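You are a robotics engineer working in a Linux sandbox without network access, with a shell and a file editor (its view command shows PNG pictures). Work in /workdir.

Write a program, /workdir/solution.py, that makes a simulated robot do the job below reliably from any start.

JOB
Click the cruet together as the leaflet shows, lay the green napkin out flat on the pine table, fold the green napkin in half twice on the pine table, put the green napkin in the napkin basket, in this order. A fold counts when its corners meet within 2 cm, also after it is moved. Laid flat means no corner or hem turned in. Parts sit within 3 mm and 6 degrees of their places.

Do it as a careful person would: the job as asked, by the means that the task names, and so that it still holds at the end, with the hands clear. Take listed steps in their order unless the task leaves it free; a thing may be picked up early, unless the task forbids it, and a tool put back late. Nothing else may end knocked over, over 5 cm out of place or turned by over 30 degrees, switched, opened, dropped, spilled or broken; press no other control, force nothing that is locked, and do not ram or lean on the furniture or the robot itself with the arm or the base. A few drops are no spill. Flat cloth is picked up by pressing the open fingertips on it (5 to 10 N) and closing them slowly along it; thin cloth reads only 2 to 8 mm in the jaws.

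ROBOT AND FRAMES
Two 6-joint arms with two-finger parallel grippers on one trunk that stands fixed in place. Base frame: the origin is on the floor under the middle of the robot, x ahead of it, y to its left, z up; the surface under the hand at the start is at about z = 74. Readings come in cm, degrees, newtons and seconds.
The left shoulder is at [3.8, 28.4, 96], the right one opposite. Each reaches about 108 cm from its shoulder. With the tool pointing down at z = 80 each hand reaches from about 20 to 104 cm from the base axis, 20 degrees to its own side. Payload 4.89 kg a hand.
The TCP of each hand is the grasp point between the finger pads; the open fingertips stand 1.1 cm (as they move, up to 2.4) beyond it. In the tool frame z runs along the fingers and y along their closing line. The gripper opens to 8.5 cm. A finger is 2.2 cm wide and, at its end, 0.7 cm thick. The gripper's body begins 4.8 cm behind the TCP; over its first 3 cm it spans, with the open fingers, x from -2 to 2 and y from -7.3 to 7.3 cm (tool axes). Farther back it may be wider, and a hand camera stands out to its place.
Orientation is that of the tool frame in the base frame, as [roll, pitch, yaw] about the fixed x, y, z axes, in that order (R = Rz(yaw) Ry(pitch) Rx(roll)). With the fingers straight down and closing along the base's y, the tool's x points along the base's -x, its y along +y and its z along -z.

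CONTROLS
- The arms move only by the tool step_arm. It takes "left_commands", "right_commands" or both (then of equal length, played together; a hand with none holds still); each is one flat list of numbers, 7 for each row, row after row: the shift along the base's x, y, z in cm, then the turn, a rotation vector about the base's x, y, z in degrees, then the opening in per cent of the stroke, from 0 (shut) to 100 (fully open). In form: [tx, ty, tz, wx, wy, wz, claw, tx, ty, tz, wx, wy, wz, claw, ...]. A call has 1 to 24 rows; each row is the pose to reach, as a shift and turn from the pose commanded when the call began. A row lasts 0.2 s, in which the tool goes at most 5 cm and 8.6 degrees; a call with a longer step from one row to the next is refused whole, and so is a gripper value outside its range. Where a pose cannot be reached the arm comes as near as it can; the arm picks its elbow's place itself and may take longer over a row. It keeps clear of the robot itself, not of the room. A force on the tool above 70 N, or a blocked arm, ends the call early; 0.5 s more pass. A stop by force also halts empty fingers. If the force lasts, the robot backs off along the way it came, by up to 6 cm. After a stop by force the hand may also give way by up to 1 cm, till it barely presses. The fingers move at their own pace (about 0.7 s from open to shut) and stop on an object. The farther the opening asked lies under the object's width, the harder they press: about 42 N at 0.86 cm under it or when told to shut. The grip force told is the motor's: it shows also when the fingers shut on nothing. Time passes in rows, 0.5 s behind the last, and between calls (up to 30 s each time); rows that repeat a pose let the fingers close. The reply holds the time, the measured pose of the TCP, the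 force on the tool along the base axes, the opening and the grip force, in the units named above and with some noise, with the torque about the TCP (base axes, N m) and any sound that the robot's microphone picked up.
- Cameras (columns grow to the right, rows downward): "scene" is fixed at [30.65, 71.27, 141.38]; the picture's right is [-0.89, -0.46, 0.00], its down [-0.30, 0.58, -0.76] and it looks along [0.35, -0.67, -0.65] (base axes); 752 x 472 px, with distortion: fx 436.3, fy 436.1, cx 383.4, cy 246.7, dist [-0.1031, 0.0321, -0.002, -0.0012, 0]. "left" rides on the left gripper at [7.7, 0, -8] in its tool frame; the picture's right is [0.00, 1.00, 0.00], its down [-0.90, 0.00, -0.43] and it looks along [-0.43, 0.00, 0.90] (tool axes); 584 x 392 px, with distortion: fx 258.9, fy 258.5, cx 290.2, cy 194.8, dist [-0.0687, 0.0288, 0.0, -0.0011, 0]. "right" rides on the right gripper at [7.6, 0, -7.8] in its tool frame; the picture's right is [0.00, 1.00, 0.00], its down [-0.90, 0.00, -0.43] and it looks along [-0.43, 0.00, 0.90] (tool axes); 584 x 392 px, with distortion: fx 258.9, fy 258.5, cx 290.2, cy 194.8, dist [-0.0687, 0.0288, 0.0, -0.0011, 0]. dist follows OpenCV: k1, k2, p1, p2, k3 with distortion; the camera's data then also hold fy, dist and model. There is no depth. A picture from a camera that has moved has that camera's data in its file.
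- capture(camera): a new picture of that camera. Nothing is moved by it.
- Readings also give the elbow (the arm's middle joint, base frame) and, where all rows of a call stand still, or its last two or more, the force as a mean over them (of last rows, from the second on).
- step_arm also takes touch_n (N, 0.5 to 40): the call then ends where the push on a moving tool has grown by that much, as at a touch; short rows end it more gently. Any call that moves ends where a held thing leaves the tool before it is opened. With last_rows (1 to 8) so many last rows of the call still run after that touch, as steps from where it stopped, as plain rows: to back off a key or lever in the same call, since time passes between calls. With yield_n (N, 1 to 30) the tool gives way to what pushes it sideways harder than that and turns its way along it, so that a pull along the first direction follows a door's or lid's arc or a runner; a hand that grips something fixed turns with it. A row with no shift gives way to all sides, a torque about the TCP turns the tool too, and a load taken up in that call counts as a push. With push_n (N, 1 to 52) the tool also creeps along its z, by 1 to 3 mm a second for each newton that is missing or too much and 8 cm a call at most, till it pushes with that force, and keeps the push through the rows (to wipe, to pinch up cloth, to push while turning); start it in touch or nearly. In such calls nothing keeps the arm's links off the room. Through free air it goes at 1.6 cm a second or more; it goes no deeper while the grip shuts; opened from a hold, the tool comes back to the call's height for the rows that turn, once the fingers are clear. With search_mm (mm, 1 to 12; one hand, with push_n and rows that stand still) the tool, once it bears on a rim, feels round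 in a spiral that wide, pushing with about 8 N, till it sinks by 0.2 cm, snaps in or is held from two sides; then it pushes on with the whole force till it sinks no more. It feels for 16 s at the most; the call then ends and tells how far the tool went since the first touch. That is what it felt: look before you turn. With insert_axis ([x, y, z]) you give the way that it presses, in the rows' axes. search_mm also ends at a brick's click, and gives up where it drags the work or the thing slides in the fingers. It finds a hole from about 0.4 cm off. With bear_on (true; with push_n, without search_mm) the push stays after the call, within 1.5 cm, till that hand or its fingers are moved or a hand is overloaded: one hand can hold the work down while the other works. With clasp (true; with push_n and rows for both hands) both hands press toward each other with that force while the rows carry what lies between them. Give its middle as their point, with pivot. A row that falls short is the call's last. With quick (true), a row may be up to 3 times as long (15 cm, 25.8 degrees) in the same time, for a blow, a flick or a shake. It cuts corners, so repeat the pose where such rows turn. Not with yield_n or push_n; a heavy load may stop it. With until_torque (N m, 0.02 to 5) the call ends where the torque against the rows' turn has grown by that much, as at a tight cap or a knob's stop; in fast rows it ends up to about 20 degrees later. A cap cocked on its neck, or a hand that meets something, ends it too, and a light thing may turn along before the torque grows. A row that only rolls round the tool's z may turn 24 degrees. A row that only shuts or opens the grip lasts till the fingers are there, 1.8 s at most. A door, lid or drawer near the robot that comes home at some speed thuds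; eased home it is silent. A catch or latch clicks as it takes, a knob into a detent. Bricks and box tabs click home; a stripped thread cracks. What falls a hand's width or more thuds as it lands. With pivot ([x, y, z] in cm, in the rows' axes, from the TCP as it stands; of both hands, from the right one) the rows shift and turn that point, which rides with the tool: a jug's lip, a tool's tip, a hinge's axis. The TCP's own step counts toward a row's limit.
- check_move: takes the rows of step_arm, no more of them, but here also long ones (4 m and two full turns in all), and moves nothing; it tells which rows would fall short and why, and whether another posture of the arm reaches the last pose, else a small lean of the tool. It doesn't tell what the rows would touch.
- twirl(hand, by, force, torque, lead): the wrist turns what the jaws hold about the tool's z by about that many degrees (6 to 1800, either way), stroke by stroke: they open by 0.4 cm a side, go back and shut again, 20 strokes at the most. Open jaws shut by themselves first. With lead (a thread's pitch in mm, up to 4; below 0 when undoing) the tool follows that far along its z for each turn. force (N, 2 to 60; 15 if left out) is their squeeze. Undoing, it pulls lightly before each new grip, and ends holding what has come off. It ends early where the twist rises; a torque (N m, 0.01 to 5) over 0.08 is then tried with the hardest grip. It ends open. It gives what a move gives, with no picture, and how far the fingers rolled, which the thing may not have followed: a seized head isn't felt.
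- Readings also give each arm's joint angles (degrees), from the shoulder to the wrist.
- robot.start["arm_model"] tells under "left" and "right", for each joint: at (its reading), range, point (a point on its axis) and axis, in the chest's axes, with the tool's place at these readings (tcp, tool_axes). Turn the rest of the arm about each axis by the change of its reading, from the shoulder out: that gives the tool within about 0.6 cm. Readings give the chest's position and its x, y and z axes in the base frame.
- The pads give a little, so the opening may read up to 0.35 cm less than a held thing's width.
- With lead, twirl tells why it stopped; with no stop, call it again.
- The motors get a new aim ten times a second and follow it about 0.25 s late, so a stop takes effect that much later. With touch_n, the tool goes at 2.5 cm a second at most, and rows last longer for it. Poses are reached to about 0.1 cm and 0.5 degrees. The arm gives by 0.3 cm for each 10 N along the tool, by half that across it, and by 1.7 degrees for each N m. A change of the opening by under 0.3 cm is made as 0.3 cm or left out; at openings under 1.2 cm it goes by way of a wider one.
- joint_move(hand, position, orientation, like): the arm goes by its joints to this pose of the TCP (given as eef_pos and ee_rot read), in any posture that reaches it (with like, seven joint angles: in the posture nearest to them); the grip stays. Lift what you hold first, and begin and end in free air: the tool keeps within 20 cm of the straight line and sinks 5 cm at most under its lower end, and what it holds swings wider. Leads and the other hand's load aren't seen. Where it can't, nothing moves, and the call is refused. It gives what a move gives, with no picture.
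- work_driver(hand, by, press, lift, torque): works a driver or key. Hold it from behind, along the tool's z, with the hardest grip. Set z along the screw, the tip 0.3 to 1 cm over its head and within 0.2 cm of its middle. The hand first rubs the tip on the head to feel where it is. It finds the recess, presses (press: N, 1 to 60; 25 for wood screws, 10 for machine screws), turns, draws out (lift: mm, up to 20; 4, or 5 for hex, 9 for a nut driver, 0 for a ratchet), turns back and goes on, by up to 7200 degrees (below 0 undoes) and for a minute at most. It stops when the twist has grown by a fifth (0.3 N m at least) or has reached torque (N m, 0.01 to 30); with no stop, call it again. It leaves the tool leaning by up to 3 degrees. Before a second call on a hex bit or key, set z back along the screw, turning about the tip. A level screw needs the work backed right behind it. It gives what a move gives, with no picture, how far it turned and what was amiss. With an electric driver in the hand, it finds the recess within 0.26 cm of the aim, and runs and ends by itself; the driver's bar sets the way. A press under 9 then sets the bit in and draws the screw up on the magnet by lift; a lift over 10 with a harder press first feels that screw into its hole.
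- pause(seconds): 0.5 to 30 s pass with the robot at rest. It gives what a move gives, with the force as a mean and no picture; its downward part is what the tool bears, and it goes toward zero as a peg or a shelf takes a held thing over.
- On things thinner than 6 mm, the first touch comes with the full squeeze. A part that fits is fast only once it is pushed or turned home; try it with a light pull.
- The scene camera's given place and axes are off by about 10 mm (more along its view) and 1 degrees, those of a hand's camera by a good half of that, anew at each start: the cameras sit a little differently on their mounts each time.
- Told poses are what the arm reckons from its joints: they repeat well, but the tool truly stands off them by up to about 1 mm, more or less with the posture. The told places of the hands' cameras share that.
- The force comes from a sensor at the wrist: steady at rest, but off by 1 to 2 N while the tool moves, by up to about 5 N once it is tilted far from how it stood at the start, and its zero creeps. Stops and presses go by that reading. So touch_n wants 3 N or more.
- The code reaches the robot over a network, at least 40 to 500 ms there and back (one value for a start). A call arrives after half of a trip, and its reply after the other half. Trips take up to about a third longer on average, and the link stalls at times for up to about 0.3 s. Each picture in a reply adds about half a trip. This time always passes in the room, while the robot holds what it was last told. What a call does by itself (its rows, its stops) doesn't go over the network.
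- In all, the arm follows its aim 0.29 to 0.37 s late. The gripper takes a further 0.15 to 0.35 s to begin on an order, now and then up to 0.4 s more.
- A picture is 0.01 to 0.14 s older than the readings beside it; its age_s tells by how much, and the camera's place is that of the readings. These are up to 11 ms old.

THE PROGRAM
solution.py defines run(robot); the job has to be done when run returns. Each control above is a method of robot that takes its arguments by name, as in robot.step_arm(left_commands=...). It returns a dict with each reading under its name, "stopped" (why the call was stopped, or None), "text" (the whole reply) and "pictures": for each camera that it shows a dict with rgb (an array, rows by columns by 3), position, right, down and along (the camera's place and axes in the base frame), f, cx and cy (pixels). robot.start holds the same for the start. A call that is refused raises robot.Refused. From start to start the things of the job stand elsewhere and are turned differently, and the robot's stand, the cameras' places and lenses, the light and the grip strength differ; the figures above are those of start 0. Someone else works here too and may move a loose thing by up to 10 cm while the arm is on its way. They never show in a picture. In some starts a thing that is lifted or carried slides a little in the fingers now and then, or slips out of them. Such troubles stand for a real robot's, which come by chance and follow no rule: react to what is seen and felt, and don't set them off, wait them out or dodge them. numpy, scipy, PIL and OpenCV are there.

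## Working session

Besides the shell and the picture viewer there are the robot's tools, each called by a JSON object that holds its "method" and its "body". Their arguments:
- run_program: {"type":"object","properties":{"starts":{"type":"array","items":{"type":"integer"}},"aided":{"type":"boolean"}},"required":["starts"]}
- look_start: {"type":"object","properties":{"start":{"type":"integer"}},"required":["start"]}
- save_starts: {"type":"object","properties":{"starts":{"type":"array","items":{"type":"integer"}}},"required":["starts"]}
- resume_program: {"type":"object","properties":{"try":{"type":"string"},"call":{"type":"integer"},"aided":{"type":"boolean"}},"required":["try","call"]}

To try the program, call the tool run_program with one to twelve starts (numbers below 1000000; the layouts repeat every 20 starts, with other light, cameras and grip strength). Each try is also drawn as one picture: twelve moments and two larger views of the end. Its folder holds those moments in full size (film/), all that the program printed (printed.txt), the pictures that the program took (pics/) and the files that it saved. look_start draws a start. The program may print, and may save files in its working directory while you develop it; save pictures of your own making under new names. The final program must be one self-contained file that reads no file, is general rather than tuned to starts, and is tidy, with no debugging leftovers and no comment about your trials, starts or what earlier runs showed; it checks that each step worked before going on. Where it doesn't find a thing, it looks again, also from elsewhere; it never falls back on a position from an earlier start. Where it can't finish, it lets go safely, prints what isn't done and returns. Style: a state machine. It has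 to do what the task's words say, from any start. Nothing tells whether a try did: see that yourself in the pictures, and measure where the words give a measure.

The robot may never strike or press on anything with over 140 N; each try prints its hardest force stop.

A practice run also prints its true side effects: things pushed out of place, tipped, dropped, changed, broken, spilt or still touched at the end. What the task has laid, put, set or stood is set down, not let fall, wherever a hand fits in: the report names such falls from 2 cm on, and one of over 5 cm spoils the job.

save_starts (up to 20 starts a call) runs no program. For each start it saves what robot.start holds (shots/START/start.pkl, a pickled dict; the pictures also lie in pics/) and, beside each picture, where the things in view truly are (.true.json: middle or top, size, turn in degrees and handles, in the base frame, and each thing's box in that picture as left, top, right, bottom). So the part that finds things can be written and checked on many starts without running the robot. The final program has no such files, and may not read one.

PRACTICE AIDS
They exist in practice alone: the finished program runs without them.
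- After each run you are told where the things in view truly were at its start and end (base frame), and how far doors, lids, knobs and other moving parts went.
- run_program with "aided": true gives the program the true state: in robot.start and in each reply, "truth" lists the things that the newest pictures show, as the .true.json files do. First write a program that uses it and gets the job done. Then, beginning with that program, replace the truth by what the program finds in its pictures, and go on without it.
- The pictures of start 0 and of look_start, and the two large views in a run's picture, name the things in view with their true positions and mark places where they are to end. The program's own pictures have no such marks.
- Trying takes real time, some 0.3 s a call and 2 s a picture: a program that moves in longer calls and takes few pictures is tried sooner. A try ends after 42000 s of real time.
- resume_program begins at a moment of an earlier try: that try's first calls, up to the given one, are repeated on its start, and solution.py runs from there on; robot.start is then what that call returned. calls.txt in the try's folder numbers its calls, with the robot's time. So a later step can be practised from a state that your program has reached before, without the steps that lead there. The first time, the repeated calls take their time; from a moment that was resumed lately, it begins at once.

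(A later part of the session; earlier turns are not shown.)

{"method": "run_program", "body": {"starts": [83,85,86,91,92,93,95,97,96,98,84,88], "aided": true}}

```text
start 83: the program ran to its end; ended at 1430 s after 730 calls; force stops 0; side effects: none; picture: runs/044_start83/film.png
truly, at the start (base frame, cm): cruet stand middle [53.6, -14.8, 75.5], turned 118.0 degrees; cruet salt pot middle [53.5, -38.4, 76.9], turned -83.0 degrees; cruet pepper pot middle [52.6, -31.6, 76.9], turned -83.0 degrees; pick holder middle [60.9, -37.5, 77.1], turned -83.0 degrees; cruet handle middle [60.1, -30.7, 80.4], turned -83.0 degrees; white cruet top middle [45.2, -32.5, 75.1], turned -83.0 degrees; black cruet top middle [46.0, -39.3, 75.1], turned -83.0 degrees; green napkin middle [52.0, 8.2, 75.6], its own corners [[62.2, 11.2, 75.0], [58.3, 0.2, 74.1], [56.8, 0.4, 77.2], [37.0, 13.9, 74.1]], 38% lying open; pine table top [77.5, -20.5, 74.0], turned -90.0 degrees; linen basket top [51.7, 32.5, 74.5], turned -90.0 degrees; cruet tray middle [53.1, -35.0, 75.7], turned -83.0 degrees; napkin basket middle [51.7, 32.5, 76.0], turned -90.0 degrees
truly, at the end (base frame, cm): cruet stand middle [54.7, -53.6, 75.5], turned 119.0 degrees; cruet salt pot middle [57.7, -55.6, 77.7], turned -43.0 degrees; cruet pepper pot middle [54.7, -50.1, 77.7], turned -102.0 degrees; pick holder middle [51.4, -55.4, 77.9], turned -153.0 degrees; cruet handle middle [54.7, -53.6, 81.2], turned -83.0 degrees; white cruet top middle [57.7, -55.6, 80.0], turned -22.0 degrees; black cruet top middle [54.7, -50.1, 80.0], turned -13.0 degrees; green napkin middle [51.9, 32.4, 74.8], its own corners [[58.7, 25.3, 75.1], [59.1, 25.6, 74.6], [59.1, 25.6, 74.7], [58.8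, 25.4, 74.9]], 27% lying open; pine table top [77.5, -20.5, 74.0], turned -90.0 degrees; linen basket top [51.7, 32.6, 74.5], turned -90.0 degrees; cruet tray middle [53.1, -35.0, 75.7], turned -83.0 degrees; napkin basket middle [51.7, 32.6, 76.0], turned -90.0 degrees
All done.

start 85: the program ran to its end; ended at 858 s after 498 calls; force stops 0; side effects: none; picture: runs/044_start85/film.png
truly, at the start (base frame, cm): cruet stand middle [51.5, -12.9, 75.5], turned 92.0 degrees; cruet salt pot middle [51.7, -37.5, 76.9], turned -83.0 degrees; cruet pepper pot middle [50.8, -30.8, 76.9], turned -83.0 degrees; pick holder middle [59.1, -36.5, 77.1], turned -83.0 degrees; cruet handle middle [58.3, -29.8, 80.4], turned -83.0 degrees; white cruet top middle [43.4, -31.7, 75.1], turned -83.0 degrees; black cruet top middle [44.3, -38.5, 75.1], turned -83.0 degrees; green napkin middle [52.0, 8.2, 75.6], its own corners [[62.2, 11.2, 75.0], [58.3, 0.2, 74.1], [56.8, 0.4, 77.2], [37.0, 13.9, 74.1]], 38% lying open; pine table top [77.5, -20.5, 74.0], turned -90.0 degrees; linen basket top [51.0, 31.4, 74.5], turned -88.0 degrees; napkin basket middle [51.0, 31.4, 76.0], turned -88.0 degrees; cruet tray middle [51.3, -34.1, 75.7], turned -83.0 degrees
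truly, at the end (base frame, cm): cruet stand middle [53.0, -53.2, 75.5], turned 92.0 degrees; cruet salt pot middle [54.8, -56.3, 77.7], turned -43.0 degrees; cruet pepper pot middle [54.7, -50.0, 77.7], turned -133.0 degrees; pick holder middle [49.3, -53.3, 77.9], turned -172.0 degrees; cruet handle middle [53.0, -53.2, 81.2], turned -82.0 degrees; white cruet top middle [54.8, -56.3, 80.0], turned -3.0 degrees; black cruet top middle [54.7, -50.0, 80.0], turned -33.0 degrees; green napkin middle [51.8, 30.1, 74.8], its own corners [[59.1, 25.0, 75.6], [60.2, 25.4, 74.6], [60.2, 25.5, 74.7], [59.5, 25.2, 74.7]], 26% lying open; pine table top [77.5, -20.5, 74.0], turned -90.0 degrees; linen basket top [51.0, 31.5, 74.5], turned -88.0 degrees; cruet tray middle [51.3, -34.1, 75.7], turned -83.0 degrees; napkin basket middle [51.0, 31.5, 76.0], turned -88.0 degrees
All done.

start 86: the program ran to its end; ended at 1425 s after 681 calls; force stops 0; side effects: none; picture: runs/044_start86/film.png
truly, at the start (base frame, cm): cruet stand middle [62.5, -19.9, 75.5], turned -32.0 degrees; cruet salt pot middle [56.1, -42.8, 76.9], turned -94.0 degrees; cruet pepper pot middle [56.5, -36.0, 76.9], turned -94.0 degrees; pick holder middle [63.5, -43.3, 77.1], turned -94.0 degrees; cruet handle middle [64.0, -36.5, 80.4], turned -94.0 degrees; white cruet top middle [49.0, -35.5, 75.1], turned -94.0 degrees; black cruet top middle [48.6, -42.3, 75.1], turned -94.0 degrees; green napkin middle [57.0, 3.2, 75.6], its own corners [[67.2, 6.2, 75.0], [63.3, -4.8, 74.1], [61.8, -4.6, 77.2], [42.0, 8.9, 74.1]], 38% lying open; pine table top [82.5, -25.5, 74.0], turned -90.0 degrees; linen basket top [56.3, 27.3, 74.5], turned -90.0 degrees; napkin basket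 middle [56.3, 27.3, 76.0], turned -90.0 degrees; cruet tray middle [56.3, -39.4, 75.7], turned -94.0 degrees
truly, at the end (base frame, cm): cruet stand middle [58.0, -57.8, 75.5], turned -33.0 degrees; cruet salt pot middle [54.4, -57.7, 77.7], turned -133.0 degrees; cruet pepper pot middle [59.7, -61.0, 77.7], turned -93.0 degrees; pick holder middle [59.9, -54.7, 77.9], turned -134.0 degrees; cruet handle middle [58.0, -57.8, 81.2], turned -94.0 degrees; white cruet top middle [54.4, -57.7, 80.0], turned -153.0 degrees; black cruet top middle [59.7, -61.0, 80.0], turned -173.0 degrees; green napkin middle [64.6, -4.5, 74.2], its own corners [[79.7, -18.2, 74.1], [77.2, 11.0, 74.5], [50.6, 2.8, 74.3], [50.6, -18.3, 74.8]], 87% lying open; pine table top [82.5, -25.5, 74.0], turned -90.0 degrees; linen basket top [56.4, 27.7, 74.5], turned -91.0 degrees; cruet tray middle [56.3, -39.4, 75.7], turned -94.0 degrees; napkin basket middle [56.4, 27.7, 76.0], turned -91.0 degrees
Not done: lay the napkin flat; fold it once; fold it again; put it in the basket

start 91: the program ran to its end; ended at 647 s after 363 calls; force stops 0; side effects: none; picture: runs/044_start91/film.png
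truly, at the start (base frame, cm): cruet stand middle [51.4, -26.7, 75.5], turned -113.0 degrees; cruet salt pot middle [47.8, -47.2, 76.9], turned -87.0 degrees; cruet pepper pot middle [47.4, -40.5, 76.9], turned -87.0 degrees; pick holder middle [55.3, -46.8, 77.1], turned -87.0 degrees; cruet handle middle [54.9, -40.0, 80.4], turned -87.0 degrees; white cruet top middle [39.9, -40.9, 75.1], turned -87.0 degrees; black cruet top middle [40.3, -47.7, 75.1], turned -87.0 degrees; green napkin middle [47.0, -1.8, 75.6], its own corners [[57.2, 1.2, 75.0], [53.3, -9.8, 74.1], [51.8, -9.6, 77.2], [32.0, 3.9, 74.1]], 38% lying open; pine table top [72.5, -30.5, 74.0], turned -90.0 degrees; linen basket top [45.5, 20.7, 74.5], turned -85.0 degrees; cruet tray middle [47.6, -43.9, 75.7], turned -87.0 degrees; napkin basket middle [45.5, 20.7, 76.0], turned -85.0 degrees
truly, at the end (base frame, cm): cruet stand middle [49.3, -62.3, 75.5], turned -112.0 degrees; cruet salt pot middle [48.9, -58.8, 77.7], turned -47.0 degrees; cruet pepper pot middle [46.5, -64.6, 77.7], turned -58.0 degrees; pick holder middle [52.7, -63.8, 77.9], turned 179.0 degrees; cruet handle middle [49.3, -62.3, 81.2], turned -86.0 degrees; white cruet top middle [48.9, -58.8, 80.0], turned -157.0 degrees; black cruet top middle [46.5, -64.6, 80.0], turned 9.0 degrees; green napkin middle [46.3, 21.3, 74.7], its own corners [[53.4, 14.8, 74.7], [52.7, 14.9, 74.9], [53.7, 14.1, 74.6], [53.7, 14.8, 74.6]], 28% lying open; pine table top [72.5, -30.5, 74.0], turned -90.0 degrees; linen basket top [45.5, 20.7, 74.5], turned -85.0 degrees; cruet tray middle [47.6, -43.9, 75.7], turned -87.0 degrees; napkin basket middle [45.5, 20.7, 76.0], turned -85.0 degrees
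All done.

start 92: the program ran to its end; ended at 1145 s after 587 calls; force stops 0; side effects: none; picture: runs/044_start92/film.png
truly, at the start (base frame, cm): cruet stand middle [58.6, -21.5, 75.5], turned 72.0 degrees; cruet salt pot middle [57.4, -42.2, 76.9], turned -84.0 degrees; cruet pepper pot middle [56.6, -35.4, 76.9], turned -84.0 degrees; pick holder middle [64.8, -41.3, 77.1], turned -84.0 degrees; cruet handle middle [64.1, -34.6, 80.4], turned -84.0 degrees; white cruet top middle [49.2, -36.2, 75.1], turned -84.0 degrees; black cruet top middle [49.9, -43.0, 75.1], turned -84.0 degrees; green napkin middle [57.0, 3.2, 75.6], its own corners [[67.2, 6.2, 75.0], [63.3, -4.8, 74.1], [61.8, -4.6, 77.2], [42.0, 8.9, 74.1]], 38% lying open; pine table top [82.5, -25.5, 74.0], turned -90.0 degrees; linen basket top [54.7, 26.6, 74.5], turned -93.0 degrees; cruet tray middle [57.0, -38.8, 75.7], turned -84.0 degrees; napkin basket middle [54.7, 26.6, 76.0], turned -93.0 degrees
truly, at the end (base frame, cm): cruet stand middle [59.1, -57.4, 75.5], turned 73.0 degrees; cruet salt pot middle [60.0, -60.9, 77.7], turned -44.0 degrees; cruet pepper pot middle [61.8, -54.9, 77.7], turned -53.0 degrees; pick holder middle [55.6, -56.3, 77.9], turned 177.0 degrees; cruet handle middle [59.1, -57.4, 81.2], turned -81.0 degrees; white cruet top middle [60.0, -60.9, 80.0], turned -24.0 degrees; black cruet top middle [61.8, -54.9, 80.0], turned 16.0 degrees; green napkin middle [55.0, 26.6, 74.8], its own corners [[61.7, 19.4, 74.8], [61.6, 19.3, 74.7], [60.9, 19.7, 75.1], [61.5, 19.3, 74.8]], 26% lying open; pine table top [82.5, -25.5, 74.0], turned -90.0 degrees; linen basket top [54.7, 26.6, 74.5], turned -93.0 degrees; cruet tray middle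 [57.0, -38.8, 75.7], turned -84.0 degrees; napkin basket middle [54.7, 26.6, 76.0], turned -93.0 degrees
All done.

start 93: the program ran to its end; ended at 1430 s after 777 calls; force stops 0; side effects: none; picture: runs/044_start93/film.png
truly, at the start (base frame, cm): cruet stand middle [60.8, -18.3, 75.5], turned 90.0 degrees; cruet salt pot middle [55.4, -42.0, 76.9], turned -94.0 degrees; cruet pepper pot middle [55.9, -35.2, 76.9], turned -94.0 degrees; pick holder middle [62.9, -42.6, 77.1], turned -94.0 degrees; cruet handle middle [63.4, -35.8, 80.4], turned -94.0 degrees; white cruet top middle [48.4, -34.7, 75.1], turned -94.0 degrees; black cruet top middle [47.9, -41.5, 75.1], turned -94.0 degrees; green napkin middle [57.0, 3.2, 75.6], its own corners [[67.2, 6.2, 75.0], [63.3, -4.8, 74.1], [61.8, -4.6, 77.2], [42.0, 8.9, 74.1]], 38% lying open; pine table top [82.5, -25.5, 74.0], turned -90.0 degrees; linen basket top [56.1, 23.9, 74.5], turned -90.0 degrees; cruet tray middle [55.6, -38.6, 75.7], turned -94.0 degrees; napkin basket middle [56.1, 23.9, 76.0], turned -90.0 degrees
truly, at the end (base frame, cm): cruet stand middle [57.5, -56.9, 75.5], turned 89.0 degrees; cruet salt pot middle [59.4, -60.1, 77.7], turned -134.0 degrees; cruet pepper pot middle [59.4, -53.9, 77.7], turned -144.0 degrees; pick holder middle [53.9, -56.9, 77.9], turned -174.0 degrees; cruet handle middle [57.5, -56.9, 81.2], turned -95.0 degrees; white cruet top middle [59.4, -60.1, 80.0], turned -154.0 degrees; black cruet top middle [59.4, -53.9, 80.0], turned -34.0 degrees; green napkin middle [64.8, -4.2, 74.2], its own corners [[48.0, 8.1, 74.1], [74.1, 5.6, 74.3], [82.1, -16.1, 74.1], [52.9, -20.6, 74.1]], 97% lying open; pine table top [82.5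, -25.5, 74.0], turned -90.0 degrees; linen basket top [56.9, 26.5, 74.5], turned -95.0 degrees; cruet tray middle [55.7, -38.8, 75.7], turned -93.0 degrees; napkin basket middle [56.9, 26.5, 76.0], turned -95.0 degrees
Not done: lay the napkin flat; fold it once; fold it again; put it in the basket

start 95: the program ran to its end; ended at 1438 s after 715 calls; force stops 0; side effects: none; picture: runs/044_start95/film.png
truly, at the start (base frame, cm): cruet stand middle [56.0, -17.4, 75.5], turned -65.0 degrees; cruet salt pot middle [54.5, -44.2, 76.9], turned -85.0 degrees; cruet pepper pot middle [54.0, -37.4, 76.9], turned -85.0 degrees; pick holder middle [62.0, -43.6, 77.1], turned -85.0 degrees; cruet handle middle [61.4, -36.8, 80.4], turned -85.0 degrees; white cruet top middle [46.5, -38.0, 75.1], turned -85.0 degrees; black cruet top middle [47.0, -44.8, 75.1], turned -85.0 degrees; green napkin middle [52.0, 3.2, 75.6], its own corners [[62.2, 6.2, 75.0], [58.3, -4.8, 74.1], [56.8, -4.6, 77.2], [37.0, 8.9, 74.1]], 38% lying open; pine table top [77.5, -25.5, 74.0], turned -90.0 degrees; linen basket top [50.2, 27.1, 74.5], turned -88.0 degrees; cruet tray middle [54.2, -40.8, 75.7], turned -85.0 degrees; napkin basket middle [50.2, 27.1, 76.0], turned -88.0 degrees
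truly, at the end (base frame, cm): cruet stand middle [56.3, -59.5, 75.5], turned -66.0 degrees; cruet salt pot middle [53.4, -57.4, 77.7], turned -47.0 degrees; cruet pepper pot middle [56.0, -63.1, 77.7], turned -106.0 degrees; pick holder middle [59.6, -58.0, 77.9], turned -155.0 degrees; cruet handle middle [56.3, -59.5, 81.2], turned -85.0 degrees; white cruet top middle [53.4, -57.4, 80.0], turned -26.0 degrees; black cruet top middle [56.0, -63.1, 80.0], turned -22.0 degrees; green napkin middle [53.0, -3.8, 74.1], its own corners [[67.4, 9.5, 74.6], [42.3, 9.1, 74.1], [37.6, -17.8, 74.4], [66.8, -18.8, 74.1]], 98% lying open; pine table top [77.5, -25.5, 74.0], turned -90.0 degrees; linen basket top [50.6, 28.5, 74.5], turned -91.0 degrees; cruet tray middle [54.2, -40.8, 75.7], turned -85.0 degrees; napkin basket middle [50.6, 28.5, 76.0], turned -91.0 degrees
Not done: lay the napkin flat; fold it once; fold it again; put it in the basket

start 97: the program ran to its end; ended at 596 s after 356 calls; force stops 0; side effects: none; picture: runs/044_start97/film.png
truly, at the start (base frame, cm): cruet stand middle [52.8, -18.6, 75.5], turned -87.0 degrees; cruet salt pot middle [56.9, -37.6, 76.9], turned -94.0 degrees; cruet pepper pot middle [57.4, -30.8, 76.9], turned -94.0 degrees; pick holder middle [64.4, -38.1, 77.1], turned -94.0 degrees; cruet handle middle [64.9, -31.3, 80.4], turned -94.0 degrees; white cruet top middle [49.9, -30.2, 75.1], turned -94.0 degrees; black cruet top middle [49.4, -37.0, 75.1], turned -94.0 degrees; green napkin middle [57.0, 8.2, 75.6], its own corners [[67.2, 11.2, 75.0], [63.3, 0.2, 74.1], [61.8, 0.4, 77.2], [42.0, 13.9, 74.1]], 38% lying open; pine table top [82.5, -20.5, 74.0], turned -90.0 degrees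; linen basket top [56.7, 32.5, 74.5], turned -90.0 degrees; cruet tray middle [57.2, -34.2, 75.7], turned -94.0 degrees; napkin basket middle [56.7, 32.5, 76.0], turned -90.0 degrees
truly, at the end (base frame, cm): cruet stand middle [59.0, -52.1, 75.5], turned -88.0 degrees; cruet salt pot middle [57.0, -49.0, 77.7], turned -135.0 degrees; cruet pepper pot middle [57.3, -55.2, 77.7], turned -145.0 degrees; pick holder middle [62.5, -51.9, 77.9], turned -174.0 degrees; cruet handle middle [59.0, -52.1, 81.2], turned -95.0 degrees; white cruet top middle [57.0, -49.0, 80.0], turned -154.0 degrees; black cruet top middle [57.3, -55.2, 80.0], turned -174.0 degrees; green napkin middle [57.3, 32.7, 74.8], its own corners [[63.4, 25.1, 74.7], [64.6, 26.0, 74.6], [64.7, 26.4, 74.6], [63.6, 25.2, 74.6]], 27% lying open; pine table top [82.5, -20.5, 74.0], turned -90.0 degrees; linen basket top [56.7, 32.5, 74.5], turned -90.0 degrees; cruet tray middle [57.2, -34.2, 75.7], turned -94.0 degrees; napkin basket middle [56.7, 32.5, 76.0], turned -90.0 degrees
All done.

start 96: the program ran to its end; ended at 1442 s after 664 calls; force stops 0; side effects: none; picture: runs/044_start96/film.png
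truly, at the start (base frame, cm): cruet stand middle [72.5, -22.0, 75.5], turned 60.0 degrees; cruet salt pot middle [67.0, -48.2, 76.9], turned -81.0 degrees; cruet pepper pot middle [66.0, -41.5, 76.9], turned -81.0 degrees; pick holder middle [74.5, -47.1, 77.1], turned -81.0 degrees; cruet handle middle [73.4, -40.4, 80.4], turned -81.0 degrees; white cruet top middle [58.6, -42.6, 75.1], turned -81.0 degrees; black cruet top middle [59.6, -49.3, 75.1], turned -81.0 degrees; green napkin middle [67.0, -1.8, 75.6], its own corners [[77.2, 1.2, 75.0], [73.3, -9.8, 74.1], [71.8, -9.6, 77.2], [52.0, 3.9, 74.1]], 38% lying open; pine table top [92.5, -30.5, 74.0], turned -90.0 degrees; linen basket top [65.5, 18.8, 74.5], turned -87.0 degrees; napkin basket middle [65.5, 18.8, 76.0], turned -87.0 degrees; cruet tray middle [66.5, -44.8, 75.7], turned -81.0 degrees
truly, at the end (base frame, cm): cruet stand middle [68.3, -64.3, 75.5], turned 58.0 degrees; cruet salt pot middle [68.2, -68.0, 77.7], turned -44.0 degrees; cruet pepper pot middle [71.5, -62.7, 77.7], turned -62.0 degrees; pick holder middle [65.2, -62.5, 77.9], turned 159.0 degrees; cruet handle middle [68.3, -64.3, 81.2], turned -80.0 degrees; white cruet top middle [68.2, -68.0, 80.0], turned -2.0 degrees; black cruet top middle [71.5, -62.7, 80.0], turned -22.0 degrees; green napkin middle [68.4, -12.9, 74.2], its own corners [[53.9, -28.2, 74.2], [53.8, 1.5, 74.2], [82.3, 1.9, 74.1], [80.9, -24.8, 74.1]], 97% lying open; pine table top [92.5, -30.5, 74.0], turned -90.0 degrees; linen basket top [65.9, 20.2, 74.5], turned -90.0 degrees; cruet tray middle [66.5, -44.8, 75.7], turned -81.0 degrees
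Not done: lay the napkin flat; fold it once; fold it again; put it in the basket

start 98: the program ran to its end; ended at 903 s after 478 calls; force stops 0; side effects: none; picture: runs/044_start98/film.png
truly, at the start (base frame, cm): cruet stand middle [60.8, -11.3, 75.5], turned 7.0 degrees; cruet salt pot middle [57.0, -32.6, 76.9], turned -91.0 degrees; cruet pepper pot middle [57.2, -25.8, 76.9], turned -91.0 degrees; pick holder middle [64.5, -32.8, 77.1], turned -91.0 degrees; cruet handle middle [64.7, -26.0, 80.4], turned -91.0 degrees; white cruet top middle [49.7, -25.6, 75.1], turned -91.0 degrees; black cruet top middle [49.5, -32.4, 75.1], turned -91.0 degrees; green napkin middle [57.3, 13.2, 75.7], its own corners [[67.3, 16.2, 74.8], [63.3, 5.2, 74.1], [62.0, 6.5, 77.1], [44.3, 13.8, 75.2]], 33% lying open; pine table top [82.5, -15.5, 74.0], turned -90.0 degrees; linen basket top [56.3, 31.3, 74.5], turned -90.0 degrees; napkin basket middle [56.3, 31.3, 76.0], turned -90.0 degrees; cruet tray middle [57.1, -29.2, 75.7], turned -91.0 degrees
truly, at the end (base frame, cm): cruet stand middle [59.1, -47.0, 75.5], turned 7.0 degrees; cruet salt pot middle [56.3, -49.2, 77.7], turned -131.0 degrees; cruet pepper pot middle [62.5, -48.5, 77.7], turned -91.0 degrees; pick holder middle [58.6, -43.4, 77.9], turned 99.0 degrees; cruet handle middle [59.1, -47.0, 81.2], turned -92.0 degrees; white cruet top middle [56.3, -49.2, 80.0], turned -151.0 degrees; black cruet top middle [62.5, -48.5, 80.0], turned -2.0 degrees; green napkin middle [56.2, 31.1, 74.8], its own corners [[63.5, 24.3, 74.8], [62.5, 24.0, 75.5], [63.6, 24.3, 74.6], [63.4, 24.4, 74.7]], 28% lying open; pine table top [82.5, -15.5, 74.0], turned -90.0 degrees; linen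 basket top [56.3, 31.3, 74.5], turned -90.0 degrees; napkin basket middle [56.3, 31.3, 76.0], turned -90.0 degrees; cruet tray middle [57.1, -29.2, 75.7], turned -91.0 degrees
All done.

start 84: the program ran to its end; ended at 1423 s after 715 calls; force stops 2, the hardest at 86 N; side effects: none; picture: runs/044_start84/film.png
truly, at the start (base frame, cm): cruet stand middle [48.1, -23.1, 75.5], turned 33.0 degrees; cruet salt pot middle [49.0, -47.4, 76.9], turned -89.0 degrees; cruet pepper pot middle [48.9, -40.6, 76.9], turned -89.0 degrees; pick holder middle [56.5, -47.2, 77.1], turned -89.0 degrees; cruet handle middle [56.4, -40.5, 80.4], turned -89.0 degrees; white cruet top middle [41.4, -40.7, 75.1], turned -89.0 degrees; black cruet top middle [41.5, -47.5, 75.1], turned -89.0 degrees; green napkin middle [47.0, -1.8, 75.6], its own corners [[57.2, 1.2, 75.0], [53.3, -9.8, 74.1], [51.8, -9.6, 77.2], [32.0, 3.9, 74.1]], 38% lying open; pine table top [72.5, -30.5, 74.0], turned -90.0 degrees; linen basket top [46.7, 22.5, 74.5], turned -90.0 degrees; cruet tray middle [49.0, -44.0, 75.7], turned -89.0 degrees; napkin basket middle [46.7, 22.5, 76.0], turned -90.0 degrees
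truly, at the end (base frame, cm): cruet stand middle [51.1, -61.7, 75.5], turned 33.0 degrees; cruet salt pot middle [49.6, -64.9, 77.7], turned -49.0 degrees; cruet pepper pot middle [54.8, -61.5, 77.7], turned -89.0 degrees; pick holder middle [49.1, -58.6, 77.9], turned 131.0 degrees; cruet handle middle [51.1, -61.7, 81.2], turned -89.0 degrees; white cruet top middle [49.6, -64.9, 80.0], turned -30.0 degrees; black cruet top middle [54.8, -61.5, 80.0], turned -89.0 degrees; green napkin middle [45.8, -6.3, 74.3], its own corners [[32.7, 9.3, 74.1], [31.8, -19.6, 74.4], [61.1, -19.6, 74.2], [54.4, 5.5, 74.1]], 83% lying open; pine table top [72.5, -30.5, 74.0], turned -90.0 degrees; linen basket top [46.9, 23.3, 74.5], turned -92.0 degrees; cruet tray middle [49.0, -44.0, 75.7], turned -89.0 degrees; napkin basket middle [46.9, 23.3, 76.0], turned -92.0 degrees
Not done: lay the napkin flat; fold it once; fold it again; put it in the basket

start 88: the program ran to its end; ended at 739 s after 413 calls; force stops 0; side effects: none; picture: runs/044_start88/film.png
truly, at the start (base frame, cm): cruet stand middle [68.4, -31.5, 75.5], turned -114.0 degrees; cruet salt pot middle [66.8, -52.0, 76.9], turned -88.0 degrees; cruet pepper pot middle [66.6, -45.2, 76.9], turned -88.0 degrees; pick holder middle [74.3, -51.7, 77.1], turned -88.0 degrees; cruet handle middle [74.1, -44.9, 80.4], turned -88.0 degrees; white cruet top middle [59.1, -45.4, 75.1], turned -88.0 degrees; black cruet top middle [59.3, -52.2, 75.1], turned -88.0 degrees; green napkin middle [67.0, -6.8, 75.6], its own corners [[77.2, -3.8, 75.0], [73.3, -14.8, 74.1], [71.8, -14.6, 77.2], [52.0, -1.1, 74.1]], 38% lying open; pine table top [92.5, -35.5, 74.0], turned -90.0 degrees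; linen basket top [66.7, 17.5, 74.5], turned -90.0 degrees; napkin basket middle [66.7, 17.5, 76.0], turned -90.0 degrees; cruet tray middle [66.7, -48.6, 75.7], turned -88.0 degrees
truly, at the end (base frame, cm): cruet stand middle [68.4, -66.4, 75.5], turned -116.0 degrees; cruet salt pot middle [68.2, -62.9, 77.7], turned -50.0 degrees; cruet pepper pot middle [65.3, -68.4, 77.7], turned -69.0 degrees; pick holder middle [71.6, -68.0, 77.9], turned 162.0 degrees; cruet handle middle [68.4, -66.4, 81.2], turned -88.0 degrees; white cruet top middle [68.2, -62.9, 80.0], turned -36.0 degrees; black cruet top middle [65.3, -68.4, 80.0], turned -139.0 degrees; green napkin middle [66.6, 17.1, 74.8], its own corners [[74.4, 11.4, 74.8], [73.8, 11.3, 74.8], [73.4, 11.1, 74.9], [74.4, 11.0, 74.6]], 27% lying open; pine table top [92.5, -35.5, 74.0], turned -90.0 degrees; linen basket top [66.7, 17.5, 74.5], turned -90.0 degrees; cruet tray middle [66.7, -48.6, 75.7], turned -88.0 degrees
All done.
```

```bash
cd /workdir && cat tools/nl.sh && for s in 83 85 86 91 92 93 95 97 96 98 84 88; do echo "== $s"; grep "^STATE" runs/044_start$s/log.txt | awk '{print $2}' | sed -n '/begin_napkin/,$p' | grep -v check_flat | uniq -c | awk '{printf "%s×%s ",$2,$1}'; grep "STATE begin_napkin" runs/044_start$s/log.txt; done
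```

```text
sed -n '/STATE begin_napkin/,$p' runs/$1*/log.txt | grep -v '^box' | grep -v '^   pic' | grep -v '^#' | grep -v '^STAGE1' | grep -v '^LAY ' | grep -v 'STATE check_flat' | sed 's/ lane .*//; s/ d \[\(.*\), \(.*\), \(.*\), \(.*\), \(.*\), \(.*\)\]/ d \1..\6/; s/, / /g' | cut -c1-170
== 83
begin_napkin×1 lay_out×4 fold_once×1 check_overhang×1 fold_again×1 press_crease×1 check_overhang×1 push_to_edge×1 check_overhang×1 push_to_edge×1 check_overhang×1 shake_out×1 lay_out×10 fold_once×1 check_overhang×1 fold_again×1 press_crease×1 check_overhang×1 push_to_edge×1 check_overhang×1 push_to_edge×1 check_overhang×1 stow×1 check_basket×1 STATE begin_napkin 324.2 196
== 85
begin_napkin×1 lay_out×8 fold_once×1 check_overhang×1 fold_again×1 press_crease×1 check_overhang×1 push_to_edge×1 check_overhang×1 push_to_edge×1 check_overhang×1 stow×1 check_basket×1 STATE begin_napkin 292.9 197
== 86
begin_napkin×1 lay_out×4 fold_once×1 lay_out×1 fold_once×1 check_overhang×1 shake_out×1 lay_out×12 STATE begin_napkin 369.1 216
== 91
begin_napkin×1 lay_out×2 fold_once×1 check_overhang×1 fold_again×1 press_crease×1 check_overhang×1 push_to_edge×1 check_overhang×1 push_to_edge×1 check_overhang×1 stow×1 check_basket×1 STATE begin_napkin 322.8 201
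== 92
begin_napkin×1 lay_out×4 fold_once×1 check_overhang×1 shake_out×1 lay_out×7 fold_once×1 check_overhang×1 fold_again×1 press_crease×1 check_overhang×1 push_to_edge×1 check_overhang×1 stow×1 check_basket×1 STATE begin_napkin 319.0 191
== 93
begin_napkin×1 lay_out×5 fold_once×1 check_overhang×1 shake_out×1 lay_out×5 fold_once×1 check_overhang×1 shake_out×1 lay_out×11 STATE begin_napkin 290.4 195
== 95
begin_napkin×1 lay_out×2 fold_once×1 check_overhang×1 shake_out×1 lay_out×2 fold_once×1 check_overhang×1 shake_out×1 lay_out×5 fold_once×1 check_overhang×1 shake_out×1 lay_out×5 STATE begin_napkin 309.0 195
== 97
begin_napkin×1 lay_out×2 fold_once×1 check_overhang×1 fold_again×1 press_crease×1 check_overhang×1 push_to_edge×1 check_overhang×1 push_to_edge×1 check_overhang×1 stow×1 check_basket×1 STATE begin_napkin 291.0 193
== 96
begin_napkin×1 lay_out×3 fold_once×1 check_overhang×1 shake_out×1 lay_out×15 STATE begin_napkin 377.8 200
== 98
begin_napkin×1 lay_out×7 fold_once×1 check_overhang×1 fold_again×1 press_crease×1 check_overhang×1 push_to_edge×1 check_overhang×1 push_to_edge×1 check_overhang×1 stow×1 check_basket×1 STATE begin_napkin 308.7 191
== 84
begin_napkin×1 lay_out×6 fold_once×1 check_overhang×1 shake_out×1 lay_out×3 fold_once×1 check_overhang×1 shake_out×1 lay_out×5 fold_once×1 check_overhang×1 shake_out×1 lay_out×2 STATE begin_napkin 352.4 211
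== 88
begin_napkin×1 lay_out×4 fold_once×1 check_overhang×1 fold_again×1 press_crease×1 check_overhang×1 push_to_edge×1 check_overhang×1 push_to_edge×1 check_overhang×1 stow×1 check_basket×1 STATE begin_napkin 320.1 202
```

```bash
cd /workdir && for s in 86 92 93 95 96 84; do echo "== $s"; sh tools/nl.sh 044_start$s | awk '/STATE fold_once/{p=1; print prev3; print prev2; print prev} /STATE (lay_out|shake_out|fold_again)/{if(p)print; p=0} p{print} {prev3=prev2; prev2=prev; prev=$0}' | grep -v "NAP released"; done
```

```text
== 86
NAP seen [[36.5 -14.6 0.1] [7.7 -13.7 0.1] [7.5 14.8 0.7] [36.6 15.0 0.1]] top 1.2 open 0.98 d 28.5..41.3
FLAT? 0.95 [29.14 29.08] sides [28.25 28.26 29.09 28.49]
LYING [0.88 0.85 0.92 0.92] 74.1 blunt [0.87 0.25 0.18 0.44] astray [0.4 0.36 0.14 0.2]
STATE fold_once 573.9 310
SIGHT left -14.8 14.55 29.35 -0.12 [21.91 13.08]
SIGHT right -14.75 14.8 29.55 0.03 [21.59 -12.92]
PINCH {'left': 0.0 'right': 0.19} [23.1 31.0] 
SIGHT left -12.3 16.65 28.95 2.18 [19.73 13.09]
PINCH {'left': 0.0} [24.2] 
SIGHT left -11.95 13.9 25.85 0.98 [18.76 13.1]
NAP seen [[34.7 -13.4 0.1] [13.9 -16.6 0.1] [2.6 9.9 0.5] [31.2 15.7 0.1]] top 2.2 open 0.88 d 21.0..39.7
NAP seen [[34.7 -13.4 0.1] [13.9 -16.6 0.1] [2.6 9.9 0.5] [31.2 15.7 0.1]] top 2.2 open 0.88 d 21.0..39.7
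FLAT? 0.84 [26.41 28.57] sides [28.14 20.99 28.54 28.63]
STATE lay_out 635.5 336
NAP seen [[8.2 -14.8 0.1] [8.0 13.8 0.1] [36.7 15.6 0.1] [36.9 -14.0 0.1]] top 1.2 open 1.0 d 28.7..41.7
FLAT? 0.94 [28.89 29.11] sides [28.29 28.03 28.96 28.21]
LYING [0.98 0.94 0.85 0.94] 74.3 blunt [0.3 0.35 0.33 0.85] astray [0.3 0.36 0.53 0.66]
STATE fold_once 691.2 359
SIGHT left -15.15 14.35 29.5 -0.4 [22.05 13.1]
SIGHT right -14.4 14.7 29.1 0.15 [22.47 -12.94]
PINCH {'left': 0.0 'right': 0.19} [23.6 30.2] 
SIGHT left -12.3 16.3 28.6 2.0 [20.06 13.03]
PINCH {'left': 0.19} [30.9] 
NAP gathered [[10.8 -17.0 0.1] [6.1 12.0 0.1] [30.6 16.5 0.1] [35.3 -12.7 0.1]] top 2.5 open 0.88 d 24.9..38.9
NAP laid [[29.0 -2.7 0.1] [1.4 -3.2 0.1] [-2.7 -1.3 -1.0] [26.8 -3.3 0.1]] top 2.3 open 0.52 d 2.3..31.7
NAP seen [[29.0 -2.8 0.1] [1.4 -3.3 0.1] [-2.6 -1.4 -1.1] [26.8 -3.4 0.1]] top 1.8 open 0.54 d 2.3..31.7
STATE check_overhang 753.0 387
OVERHANG [1.66 0.36]
FOLDED? [29.68 14.75] blunt [2.55 0.46 0.44 0.44] astray [1.05 1.05 0.5 1.21] level 0.4
STATE shake_out 753.0 387
== 92
NAP seen [[36.8 14.5 0.1] [36.3 -15.0 0.1] [7.7 -15.0 0.1] [7.6 13.8 0.1]] top 0.8 open 0.99 d 28.6..41.4
FLAT? 0.95 [29.19 29.18] sides [28.35 28.13 29.09 28.53]
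LYING [0.98 0.88 0.92 0.97] 74.2 blunt [0.76 0.42 0.07 0.53] astray [0.27 0.19 0.3 0.24]
STATE fold_once 523.5 289
SIGHT left -14.9 14.7 29.6 -0.1 [21.78 12.65]
SIGHT right -14.55 14.9 29.45 0.18 [21.79 -13.58]
PINCH {'left': 0.2 'right': 0.2} [41.0 40.9] 
NAP gathered [[34.8 14.6 0.1] [34.4 -15.0 0.1] [9.6 -14.9 0.1] [9.8 14.0 0.1]] top 2.5 open 0.88 d 24.8..38.8
NAP laid [[-1.8 -2.1 -1.1] [27.5 -2.0 0.1] [27.6 -1.8 0.1] [-1.2 -1.7 -0.4]] top 2.3 open 0.49 d 0.2..29.4
NAP seen [[-1.5 -2.2 -1.3] [27.5 -2.0 0.1] [27.6 -1.8 0.1] [-1.2 -1.7 -0.4]] top 0.8 open 0.51 d 0.2..29.1
STATE check_overhang 563.0 309
OVERHANG [1.5 1.37]
FOLDED? [29.11 14.61] blunt [0.76 1.03 0.71 0.09] astray [0.12 0.24 0.14 0.2] level 0.3
STATE shake_out 563.0 309
NAP seen [[40.4 8.9 0.1] [11.8 12.3 0.1] [8.0 -16.6 0.1] [36.4 -20.0 1.2]] top 1.2 open 1.0 d 28.6..41.2
FLAT? 0.96 [29.42 29.09] sides [28.33 28.68 28.98 28.59]
LYING [0.99 0.98 0.97 0.91] 74.2 blunt [0.52 0.36 0.12 0.66] astray [0.2 0.36 0.24 0.3]
STATE fold_once 954.7 488
SIGHT left -14.75 14.8 29.55 0.03 [25.39 9.11]
SIGHT right -15.05 14.55 29.6 -0.25 [22.52 -17.03]
PINCH {'left': 0.2 'right': 0.2} [40.7 40.8] 
NAP gathered [[38.4 9.3 0.1] [13.8 12.1 0.1] [10.2 -17.0 0.1] [34.5 -19.6 1.2]] top 2.5 open 0.88 d 24.5..38.6
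NAP laid [[-1.8 -1.8 -0.6] [-1.2 -1.9 -0.3] [27.8 -1.5 0.6] [27.8 -2.0 0.1]] top 2.3 open 0.49 d 0.7..29.6
NAP seen [[-1.8 -1.8 -0.7] [-1.2 -2.0 -0.4] [27.8 -1.5 0.6] [27.8 -2.0 0.1]] top 1.0 open 0.51 d 0.7..29.6
STATE check_overhang 995.5 508
OVERHANG [1.58 1.37]
FOLDED? [29.12 14.57] blunt [0.77 0.54 0.3 0.03] astray [0.12 0.18 0.13 0.2] level 0.3
STATE fold_again 995.5 508
== 93
NAP seen [[36.0 15.3 0.1] [37.3 -14.0 0.1] [8.0 -15.5 0.1] [7.5 13.9 0.1]] top 0.7 open 0.99 d 28.5..41.6
FLAT? 0.94 [28.94 29.1] sides [28.73 28.71 28.83 28.23]
LYING [0.99 1.0 1.0 0.98] 74.0 blunt [0.26 0.59 -0.14 0.47] astray [0.31 0.25 0.14 0.45]
STATE fold_once 539.7 325
SIGHT left -14.6 14.3 28.9 -0.15 [21.48 12.39]
SIGHT right -14.65 14.35 29.0 -0.15 [22.5 -13.73]
PINCH {'left': 0.2 'right': 0.2} [36.5 38.1] 
NAP gathered [[34.1 15.2 0.1] [35.3 -14.3 0.1] [10.2 -15.6 0.1] [9.2 13.7 0.1]] top 2.5 open 0.87 d 24.9..39.0
NAP laid [[-2.7 1.3 -1.1] [26.8 -0.0 0.1] [27.5 0.1 0.1] [-1.6 0.8 -0.7]] top 2.4 open 0.5 d 0.7..30.2
NAP seen [[-2.4 1.0 -1.3] [26.8 -0.1 0.1] [27.5 -0.0 0.1] [-1.4 0.5 -0.6]] top 1.5 open 0.53 d 0.7..29.9
STATE check_overhang 583.9 346
OVERHANG [1.9 1.64]
FOLDED? [29.08 14.49] blunt [1.29 0.35 0.41 -0.01] astray [0.16 0.12 0.21 0.22] level 0.1
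STATE shake_out 583.9 346
NAP seen [[36.4 14.6 0.1] [36.9 -15.0 0.1] [8.3 -15.3 0.1] [7.2 13.8 0.1]] top 0.9 open 0.98 d 28.6..41.3
FLAT? 0.95 [29.03 29.25] sides [28.42 28.19 29.14 28.75]
LYING [0.92 0.99 0.98 0.99] 74.0 blunt [0.65 0.25 0.11 0.46] astray [0.29 0.31 0.19 0.19]
STATE fold_once 854.0 479
SIGHT left -14.85 14.35 29.2 -0.25 [21.59 12.61]
SIGHT right -14.7 14.2 28.9 -0.25 [22.17 -13.64]
PINCH {'left': 0.2 'right': 0.2} [37.6 37.9] 
NAP gathered [[34.3 15.0 0.1] [35.2 -14.8 0.1] [10.3 -15.4 0.1] [9.0 13.8 0.1]] top 2.5 open 0.87 d 24.9..38.7
NAP laid [[-1.7 0.0 -1.1] [27.7 -0.1 0.1] [27.8 0.3 0.1] [-1.1 0.2 -0.5]] top 2.3 open 0.5 d 0.4..29.5
NAP seen [[-1.7 0.0 -1.1] [27.7 0.0 0.1] [27.8 0.4 0.1] [-1.0 0.2 -0.5]] top 1.1 open 0.51 d 0.4..29.5
STATE check_overhang 892.4 500
OVERHANG [1.59 -0.04]
FOLDED? [29.12 14.47] blunt [1.3 0.76 0.57 0.28] astray [1.48 0.25 0.19 0.5] level 0.1
STATE shake_out 892.4 500
== 95
NAP seen [[9.6 -15.8 0.4] [8.4 12.6 0.1] [37.7 13.9 0.1] [38.0 -15.3 0.1]] top 0.9 open 0.97 d 28.4..40.9
FLAT? 0.93 [28.62 28.95] sides [28.08 28.03 28.61 28.19]
LYING [0.93 0.92 0.96 0.95] 73.8 blunt [0.59 0.18 0.38 0.38] astray [0.33 0.4 0.6 0.37]
STATE fold_once 423.4 253
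SIGHT left -15.15 14.25 29.4 -0.45 [23.09 11.21]
SIGHT right -14.6 14.35 28.95 -0.12 [23.6 -14.92]
PINCH {'left': 0.21 'right': 0.21} [38.4 38.8] 
NAP gathered [[11.5 -15.9 0.1] [10.6 12.8 0.1] [35.9 13.8 0.1] [36.0 -15.5 0.1]] top 2.6 open 0.86 d 24.5..38.4
NAP laid [[27.0 -2.2 0.2] [-1.8 -2.9 0.1] [-2.0 -2.8 -0.9] [27.0 -2.4 0.1]] top 2.3 open 0.5 d 0.2..29.0
NAP seen [[27.0 -1.9 0.2] [-1.8 -2.6 0.2] [-1.9 -2.5 -1.0] [27.0 -2.1 0.1]] top 1.3 open 0.53 d 0.2..28.9
STATE check_overhang 464.2 274
OVERHANG [2.02 1.28]
FOLDED? [29.24 14.32] blunt [0.78 1.01 0.57 0.07] astray [0.47 0.39 0.26 0.23] level -0.1
STATE shake_out 464.2 274
NAP seen [[8.3 -14.6 0.1] [7.4 14.3 0.8] [35.8 16.6 0.1] [37.5 -13.1 0.1]] top 1.0 open 1.0 d 28.5..41.6
FLAT? 0.95 [29.19 29.16] sides [28.55 28.91 28.48 27.99]
LYING [0.98 0.98 0.99 0.96] 73.9 blunt [0.44 0.2 0.62 0.68] astray [0.36 0.2 0.24 0.27]
STATE fold_once 627.4 347
SIGHT left -14.75 14.55 29.3 -0.1 [21.41 13.52]
SIGHT right -14.75 14.45 29.2 -0.15 [22.9 -12.58]
PINCH {'left': 0.21 'right': 0.21} [38.7 39.0] 
NAP gathered [[10.3 -14.5 0.1] [9.4 14.5 0.8] [34.0 16.5 0.1] [35.6 -13.3 0.1]] top 2.6 open 0.87 d 24.7..39.0
NAP laid [[27.8 -2.2 0.1] [-1.5 -1.8 0.8] [-2.0 -2.2 -0.9] [27.6 -2.2 0.1]] top 2.3 open 0.5 d 0.2..29.8
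NAP seen [[27.7 -2.0 0.1] [-1.5 -1.7 0.9] [-1.9 -2.1 -1.1] [27.6 -2.1 0.1]] top 1.4 open 0.52 d 0.1..29.6
STATE check_overhang 676.9 368
OVERHANG [1.56 0.98]
FOLDED? [29.3 14.38] blunt [0.54 0.61 0.56 0.06] astray [0.38 0.26 0.2 0.17] level -0.1
STATE shake_out 676.9 368
NAP seen [[7.8 -14.6 0.1] [36.7 -14.0 0.1] [36.1 15.4 0.1] [7.2 14.0 0.1]] top 1.0 open 1.0 d 28.6..41.2
FLAT? 0.94 [29.03 29.1] sides [27.82 28.3 29.08 28.07]
LYING [0.97 0.85 0.99 0.95] 73.8 blunt [0.6 0.43 0.26 0.79] astray [0.76 0.17 0.35 0.49]
STATE fold_once 1028.4 522
SIGHT left -14.6 13.95 28.55 -0.32 [21.64 13.01]
SIGHT right -14.85 14.35 29.2 -0.25 [22.26 -13.0]
PINCH {'left': 0.21 'right': 0.21} [38.7 39.1] 
NAP gathered [[9.9 -14.6 0.1] [34.9 -14.2 0.1] [34.3 15.2 0.1] [9.2 14.2 0.1]] top 2.5 open 0.87 d 25.0..38.5
NAP laid [[27.3 -2.7 0.4] [27.0 -3.0 0.4] [-2.7 -1.8 -0.8] [-1.6 -2.6 0.0]] top 2.2 open 0.5 d 0.4..30.0
NAP seen [[27.3 -2.7 0.4] [27.0 -3.0 0.3] [-2.4 -2.0 -0.8] [-1.4 -2.8 0.1]] top 1.7 open 0.52 d 0.4..29.7
STATE check_overhang 1068.0 543
OVERHANG [1.85 1.02]
FOLDED? [29.2 14.37] blunt [0.97 0.62 0.34 0.04] astray [0.8 0.67 0.27 0.19] level 0.0
STATE shake_out 1068.0 543
== 96
NAP seen [[8.0 15.3 0.1] [37.1 14.1 0.1] [36.3 -15.4 0.1] [7.7 -13.9 0.1]] top 1.0 open 0.99 d 28.6..41.8
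FLAT? 0.95 [29.01 29.25] sides [28.68 28.14 28.9 28.7]
LYING [1.0 0.98 0.98 1.0] 74.1 blunt [0.65 -0.0 0.55 0.15] astray [0.59 0.45 0.22 0.33]
STATE fold_once 557.5 275
SIGHT left -14.45 14.6 29.05 0.08 [22.27 13.27]
SIGHT right -15.0 14.35 29.35 -0.32 [21.77 -13.02]
PINCH {'left': 0.2 'right': 0.2} [38.6 39.2] 
NAP gathered [[9.9 15.4 0.1] [34.9 14.3 0.1] [34.4 -15.3 0.1] [9.5 -13.9 0.1]] top 3.0 open 0.88 d 24.9..39.3
NAP laid [[-1.9 3.8 -0.4] [-1.4 3.8 -0.3] [28.0 3.6 0.1] [27.4 3.8 0.2]] top 2.2 open 0.48 d 0.5..29.9
NAP seen [[-1.8 3.8 -0.5] [-1.4 3.8 -0.4] [28.0 3.6 0.1] [27.4 3.7 0.2]] top 1.2 open 0.51 d 0.4..29.8
STATE check_overhang 603.0 295
OVERHANG [1.59 0.4]
FOLDED? [28.85 14.54] blunt [1.15 0.25 0.47 0.31] astray [0.98 0.36 0.16 0.32] level 0.2
STATE shake_out 603.0 295
== 84
NAP seen [[9.4 13.9 0.1] [38.9 10.9 0.1] [35.7 -18.3 0.1] [7.5 -15.3 0.1]] top 1.0 open 0.99 d 28.4..41.6
FLAT? 0.95 [29.2 29.01] sides [28.7 28.04 28.45 29.06]
LYING [0.97 0.95 0.99 1.0] 74.1 blunt [0.55 0.66 0.22 0.11] astray [0.47 0.26 0.24 0.17]
STATE fold_once 663.6 364
SIGHT left -14.8 14.7 29.5 -0.05 [24.01 10.74]
SIGHT right -14.75 14.3 29.05 -0.22 [21.69 -15.18]
PINCH {'left': 0.2 'right': 0.2} [38.7 39.0] 
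NAP gathered [[11.6 14.0 0.1] [36.9 11.2 0.1] [34.0 -18.2 0.1] [9.4 -15.7 0.1]] top 2.6 open 0.87 d 24.7..39.2
NAP laid [[-1.9 1.4 -0.3] [-1.4 1.2 -0.2] [28.1 2.1 0.1] [27.6 1.7 0.1]] top 2.4 open 0.49 d 0.5..30.0
NAP seen [[-1.9 0.8 -0.3] [-1.4 0.6 -0.2] [28.1 1.5 0.1] [27.6 1.1 0.1]] top 1.5 open 0.51 d 0.5..30.0
STATE check_overhang 703.2 384
OVERHANG [1.66 0.0]
FOLDED? [29.2 14.37] blunt [1.18 0.57 0.09 0.32] astray [1.45 0.31 0.16 0.47] level 0.1
STATE shake_out 703.2 384
NAP seen [[42.1 5.5 0.1] [13.9 9.8 0.1] [8.8 -19.3 0.1] [37.5 -23.4 1.1]] top 1.2 open 0.99 d 28.5..41.5
FLAT? 0.95 [29.11 29.0] sides [28.77 29.23 29.08 28.2]
LYING [0.99 0.96 0.98 0.84] 74.1 blunt [0.21 0.12 0.03 0.58] astray [0.26 0.33 0.31 0.4]
STATE fold_once 892.5 471
SIGHT left -14.6 14.4 29.0 -0.1 [27.41 5.84]
SIGHT right -14.85 14.4 29.25 -0.22 [23.59 -19.72]
PINCH {'left': 0.2 'right': 0.2} [38.8 38.4] 
NAP gathered [[40.3 5.8 0.1] [15.5 7.8 0.1] [13.0 -21.7 0.1] [35.2 -23.2 1.1]] top 2.6 open 0.83 d 22.3..38.7
NAP laid [[-1.6 1.4 -0.2] [-0.5 1.3 0.1] [29.1 2.5 0.1] [28.3 2.0 0.1]] top 2.3 open 0.49 d 0.9..30.7
NAP seen [[-1.5 1.1 0.0] [-0.4 1.1 0.1] [28.8 2.0 0.1] [28.2 1.8 0.1]] top 1.8 open 0.51 d 0.6..30.3
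STATE check_overhang 932.9 491
OVERHANG [1.48 0.19]
FOLDED? [29.62 14.28] blunt [1.11 0.7 1.14 0.18] astray [1.06 0.16 0.35 0.4] level 0.3
STATE shake_out 932.9 491
NAP seen [[7.1 14.8 0.1] [7.6 -14.8 0.2] [36.6 -14.2 0.1] [36.1 15.3 0.3]] top 0.7 open 0.99 d 29.0..41.5
FLAT? 0.96 [29.19 29.2] sides [29.14 27.87 29.05 28.73]
LYING [0.99 0.98 0.97 1.0] 74.1 blunt [0.15 0.78 0.14 0.28] astray [0.18 0.19 0.23 0.15]
STATE fold_once 1235.4 630
SIGHT left -14.9 14.55 29.45 -0.17 [21.83 13.36]
SIGHT right -14.8 14.3 29.1 -0.25 [22.16 -12.86]
PINCH {'left': 0.2 'right': 0.2} [38.6 39.3] 
NAP gathered [[9.8 15.3 0.1] [9.3 -14.4 0.2] [34.9 -14.2 0.1] [33.3 14.9 0.2]] top 2.6 open 0.87 d 23.5..38.7
NAP laid [[-1.9 1.5 -0.6] [27.6 0.7 0.3] [27.8 1.2 0.1] [-1.6 1.7 -0.9]] top 2.2 open 0.49 d 0.5..29.7
NAP seen [[-1.9 1.3 -0.6] [27.5 0.6 0.3] [27.7 1.1 0.1] [-1.6 1.5 -1.0]] top 1.8 open 0.51 d 0.5..29.6
STATE check_overhang 1280.4 651
OVERHANG [1.76 0.1]
FOLDED? [29.08 14.42] blunt [1.35 0.25 0.51 1.51] astray [1.58 0.35 0.13 0.22] level 0.1
STATE shake_out 1280.4 651
```

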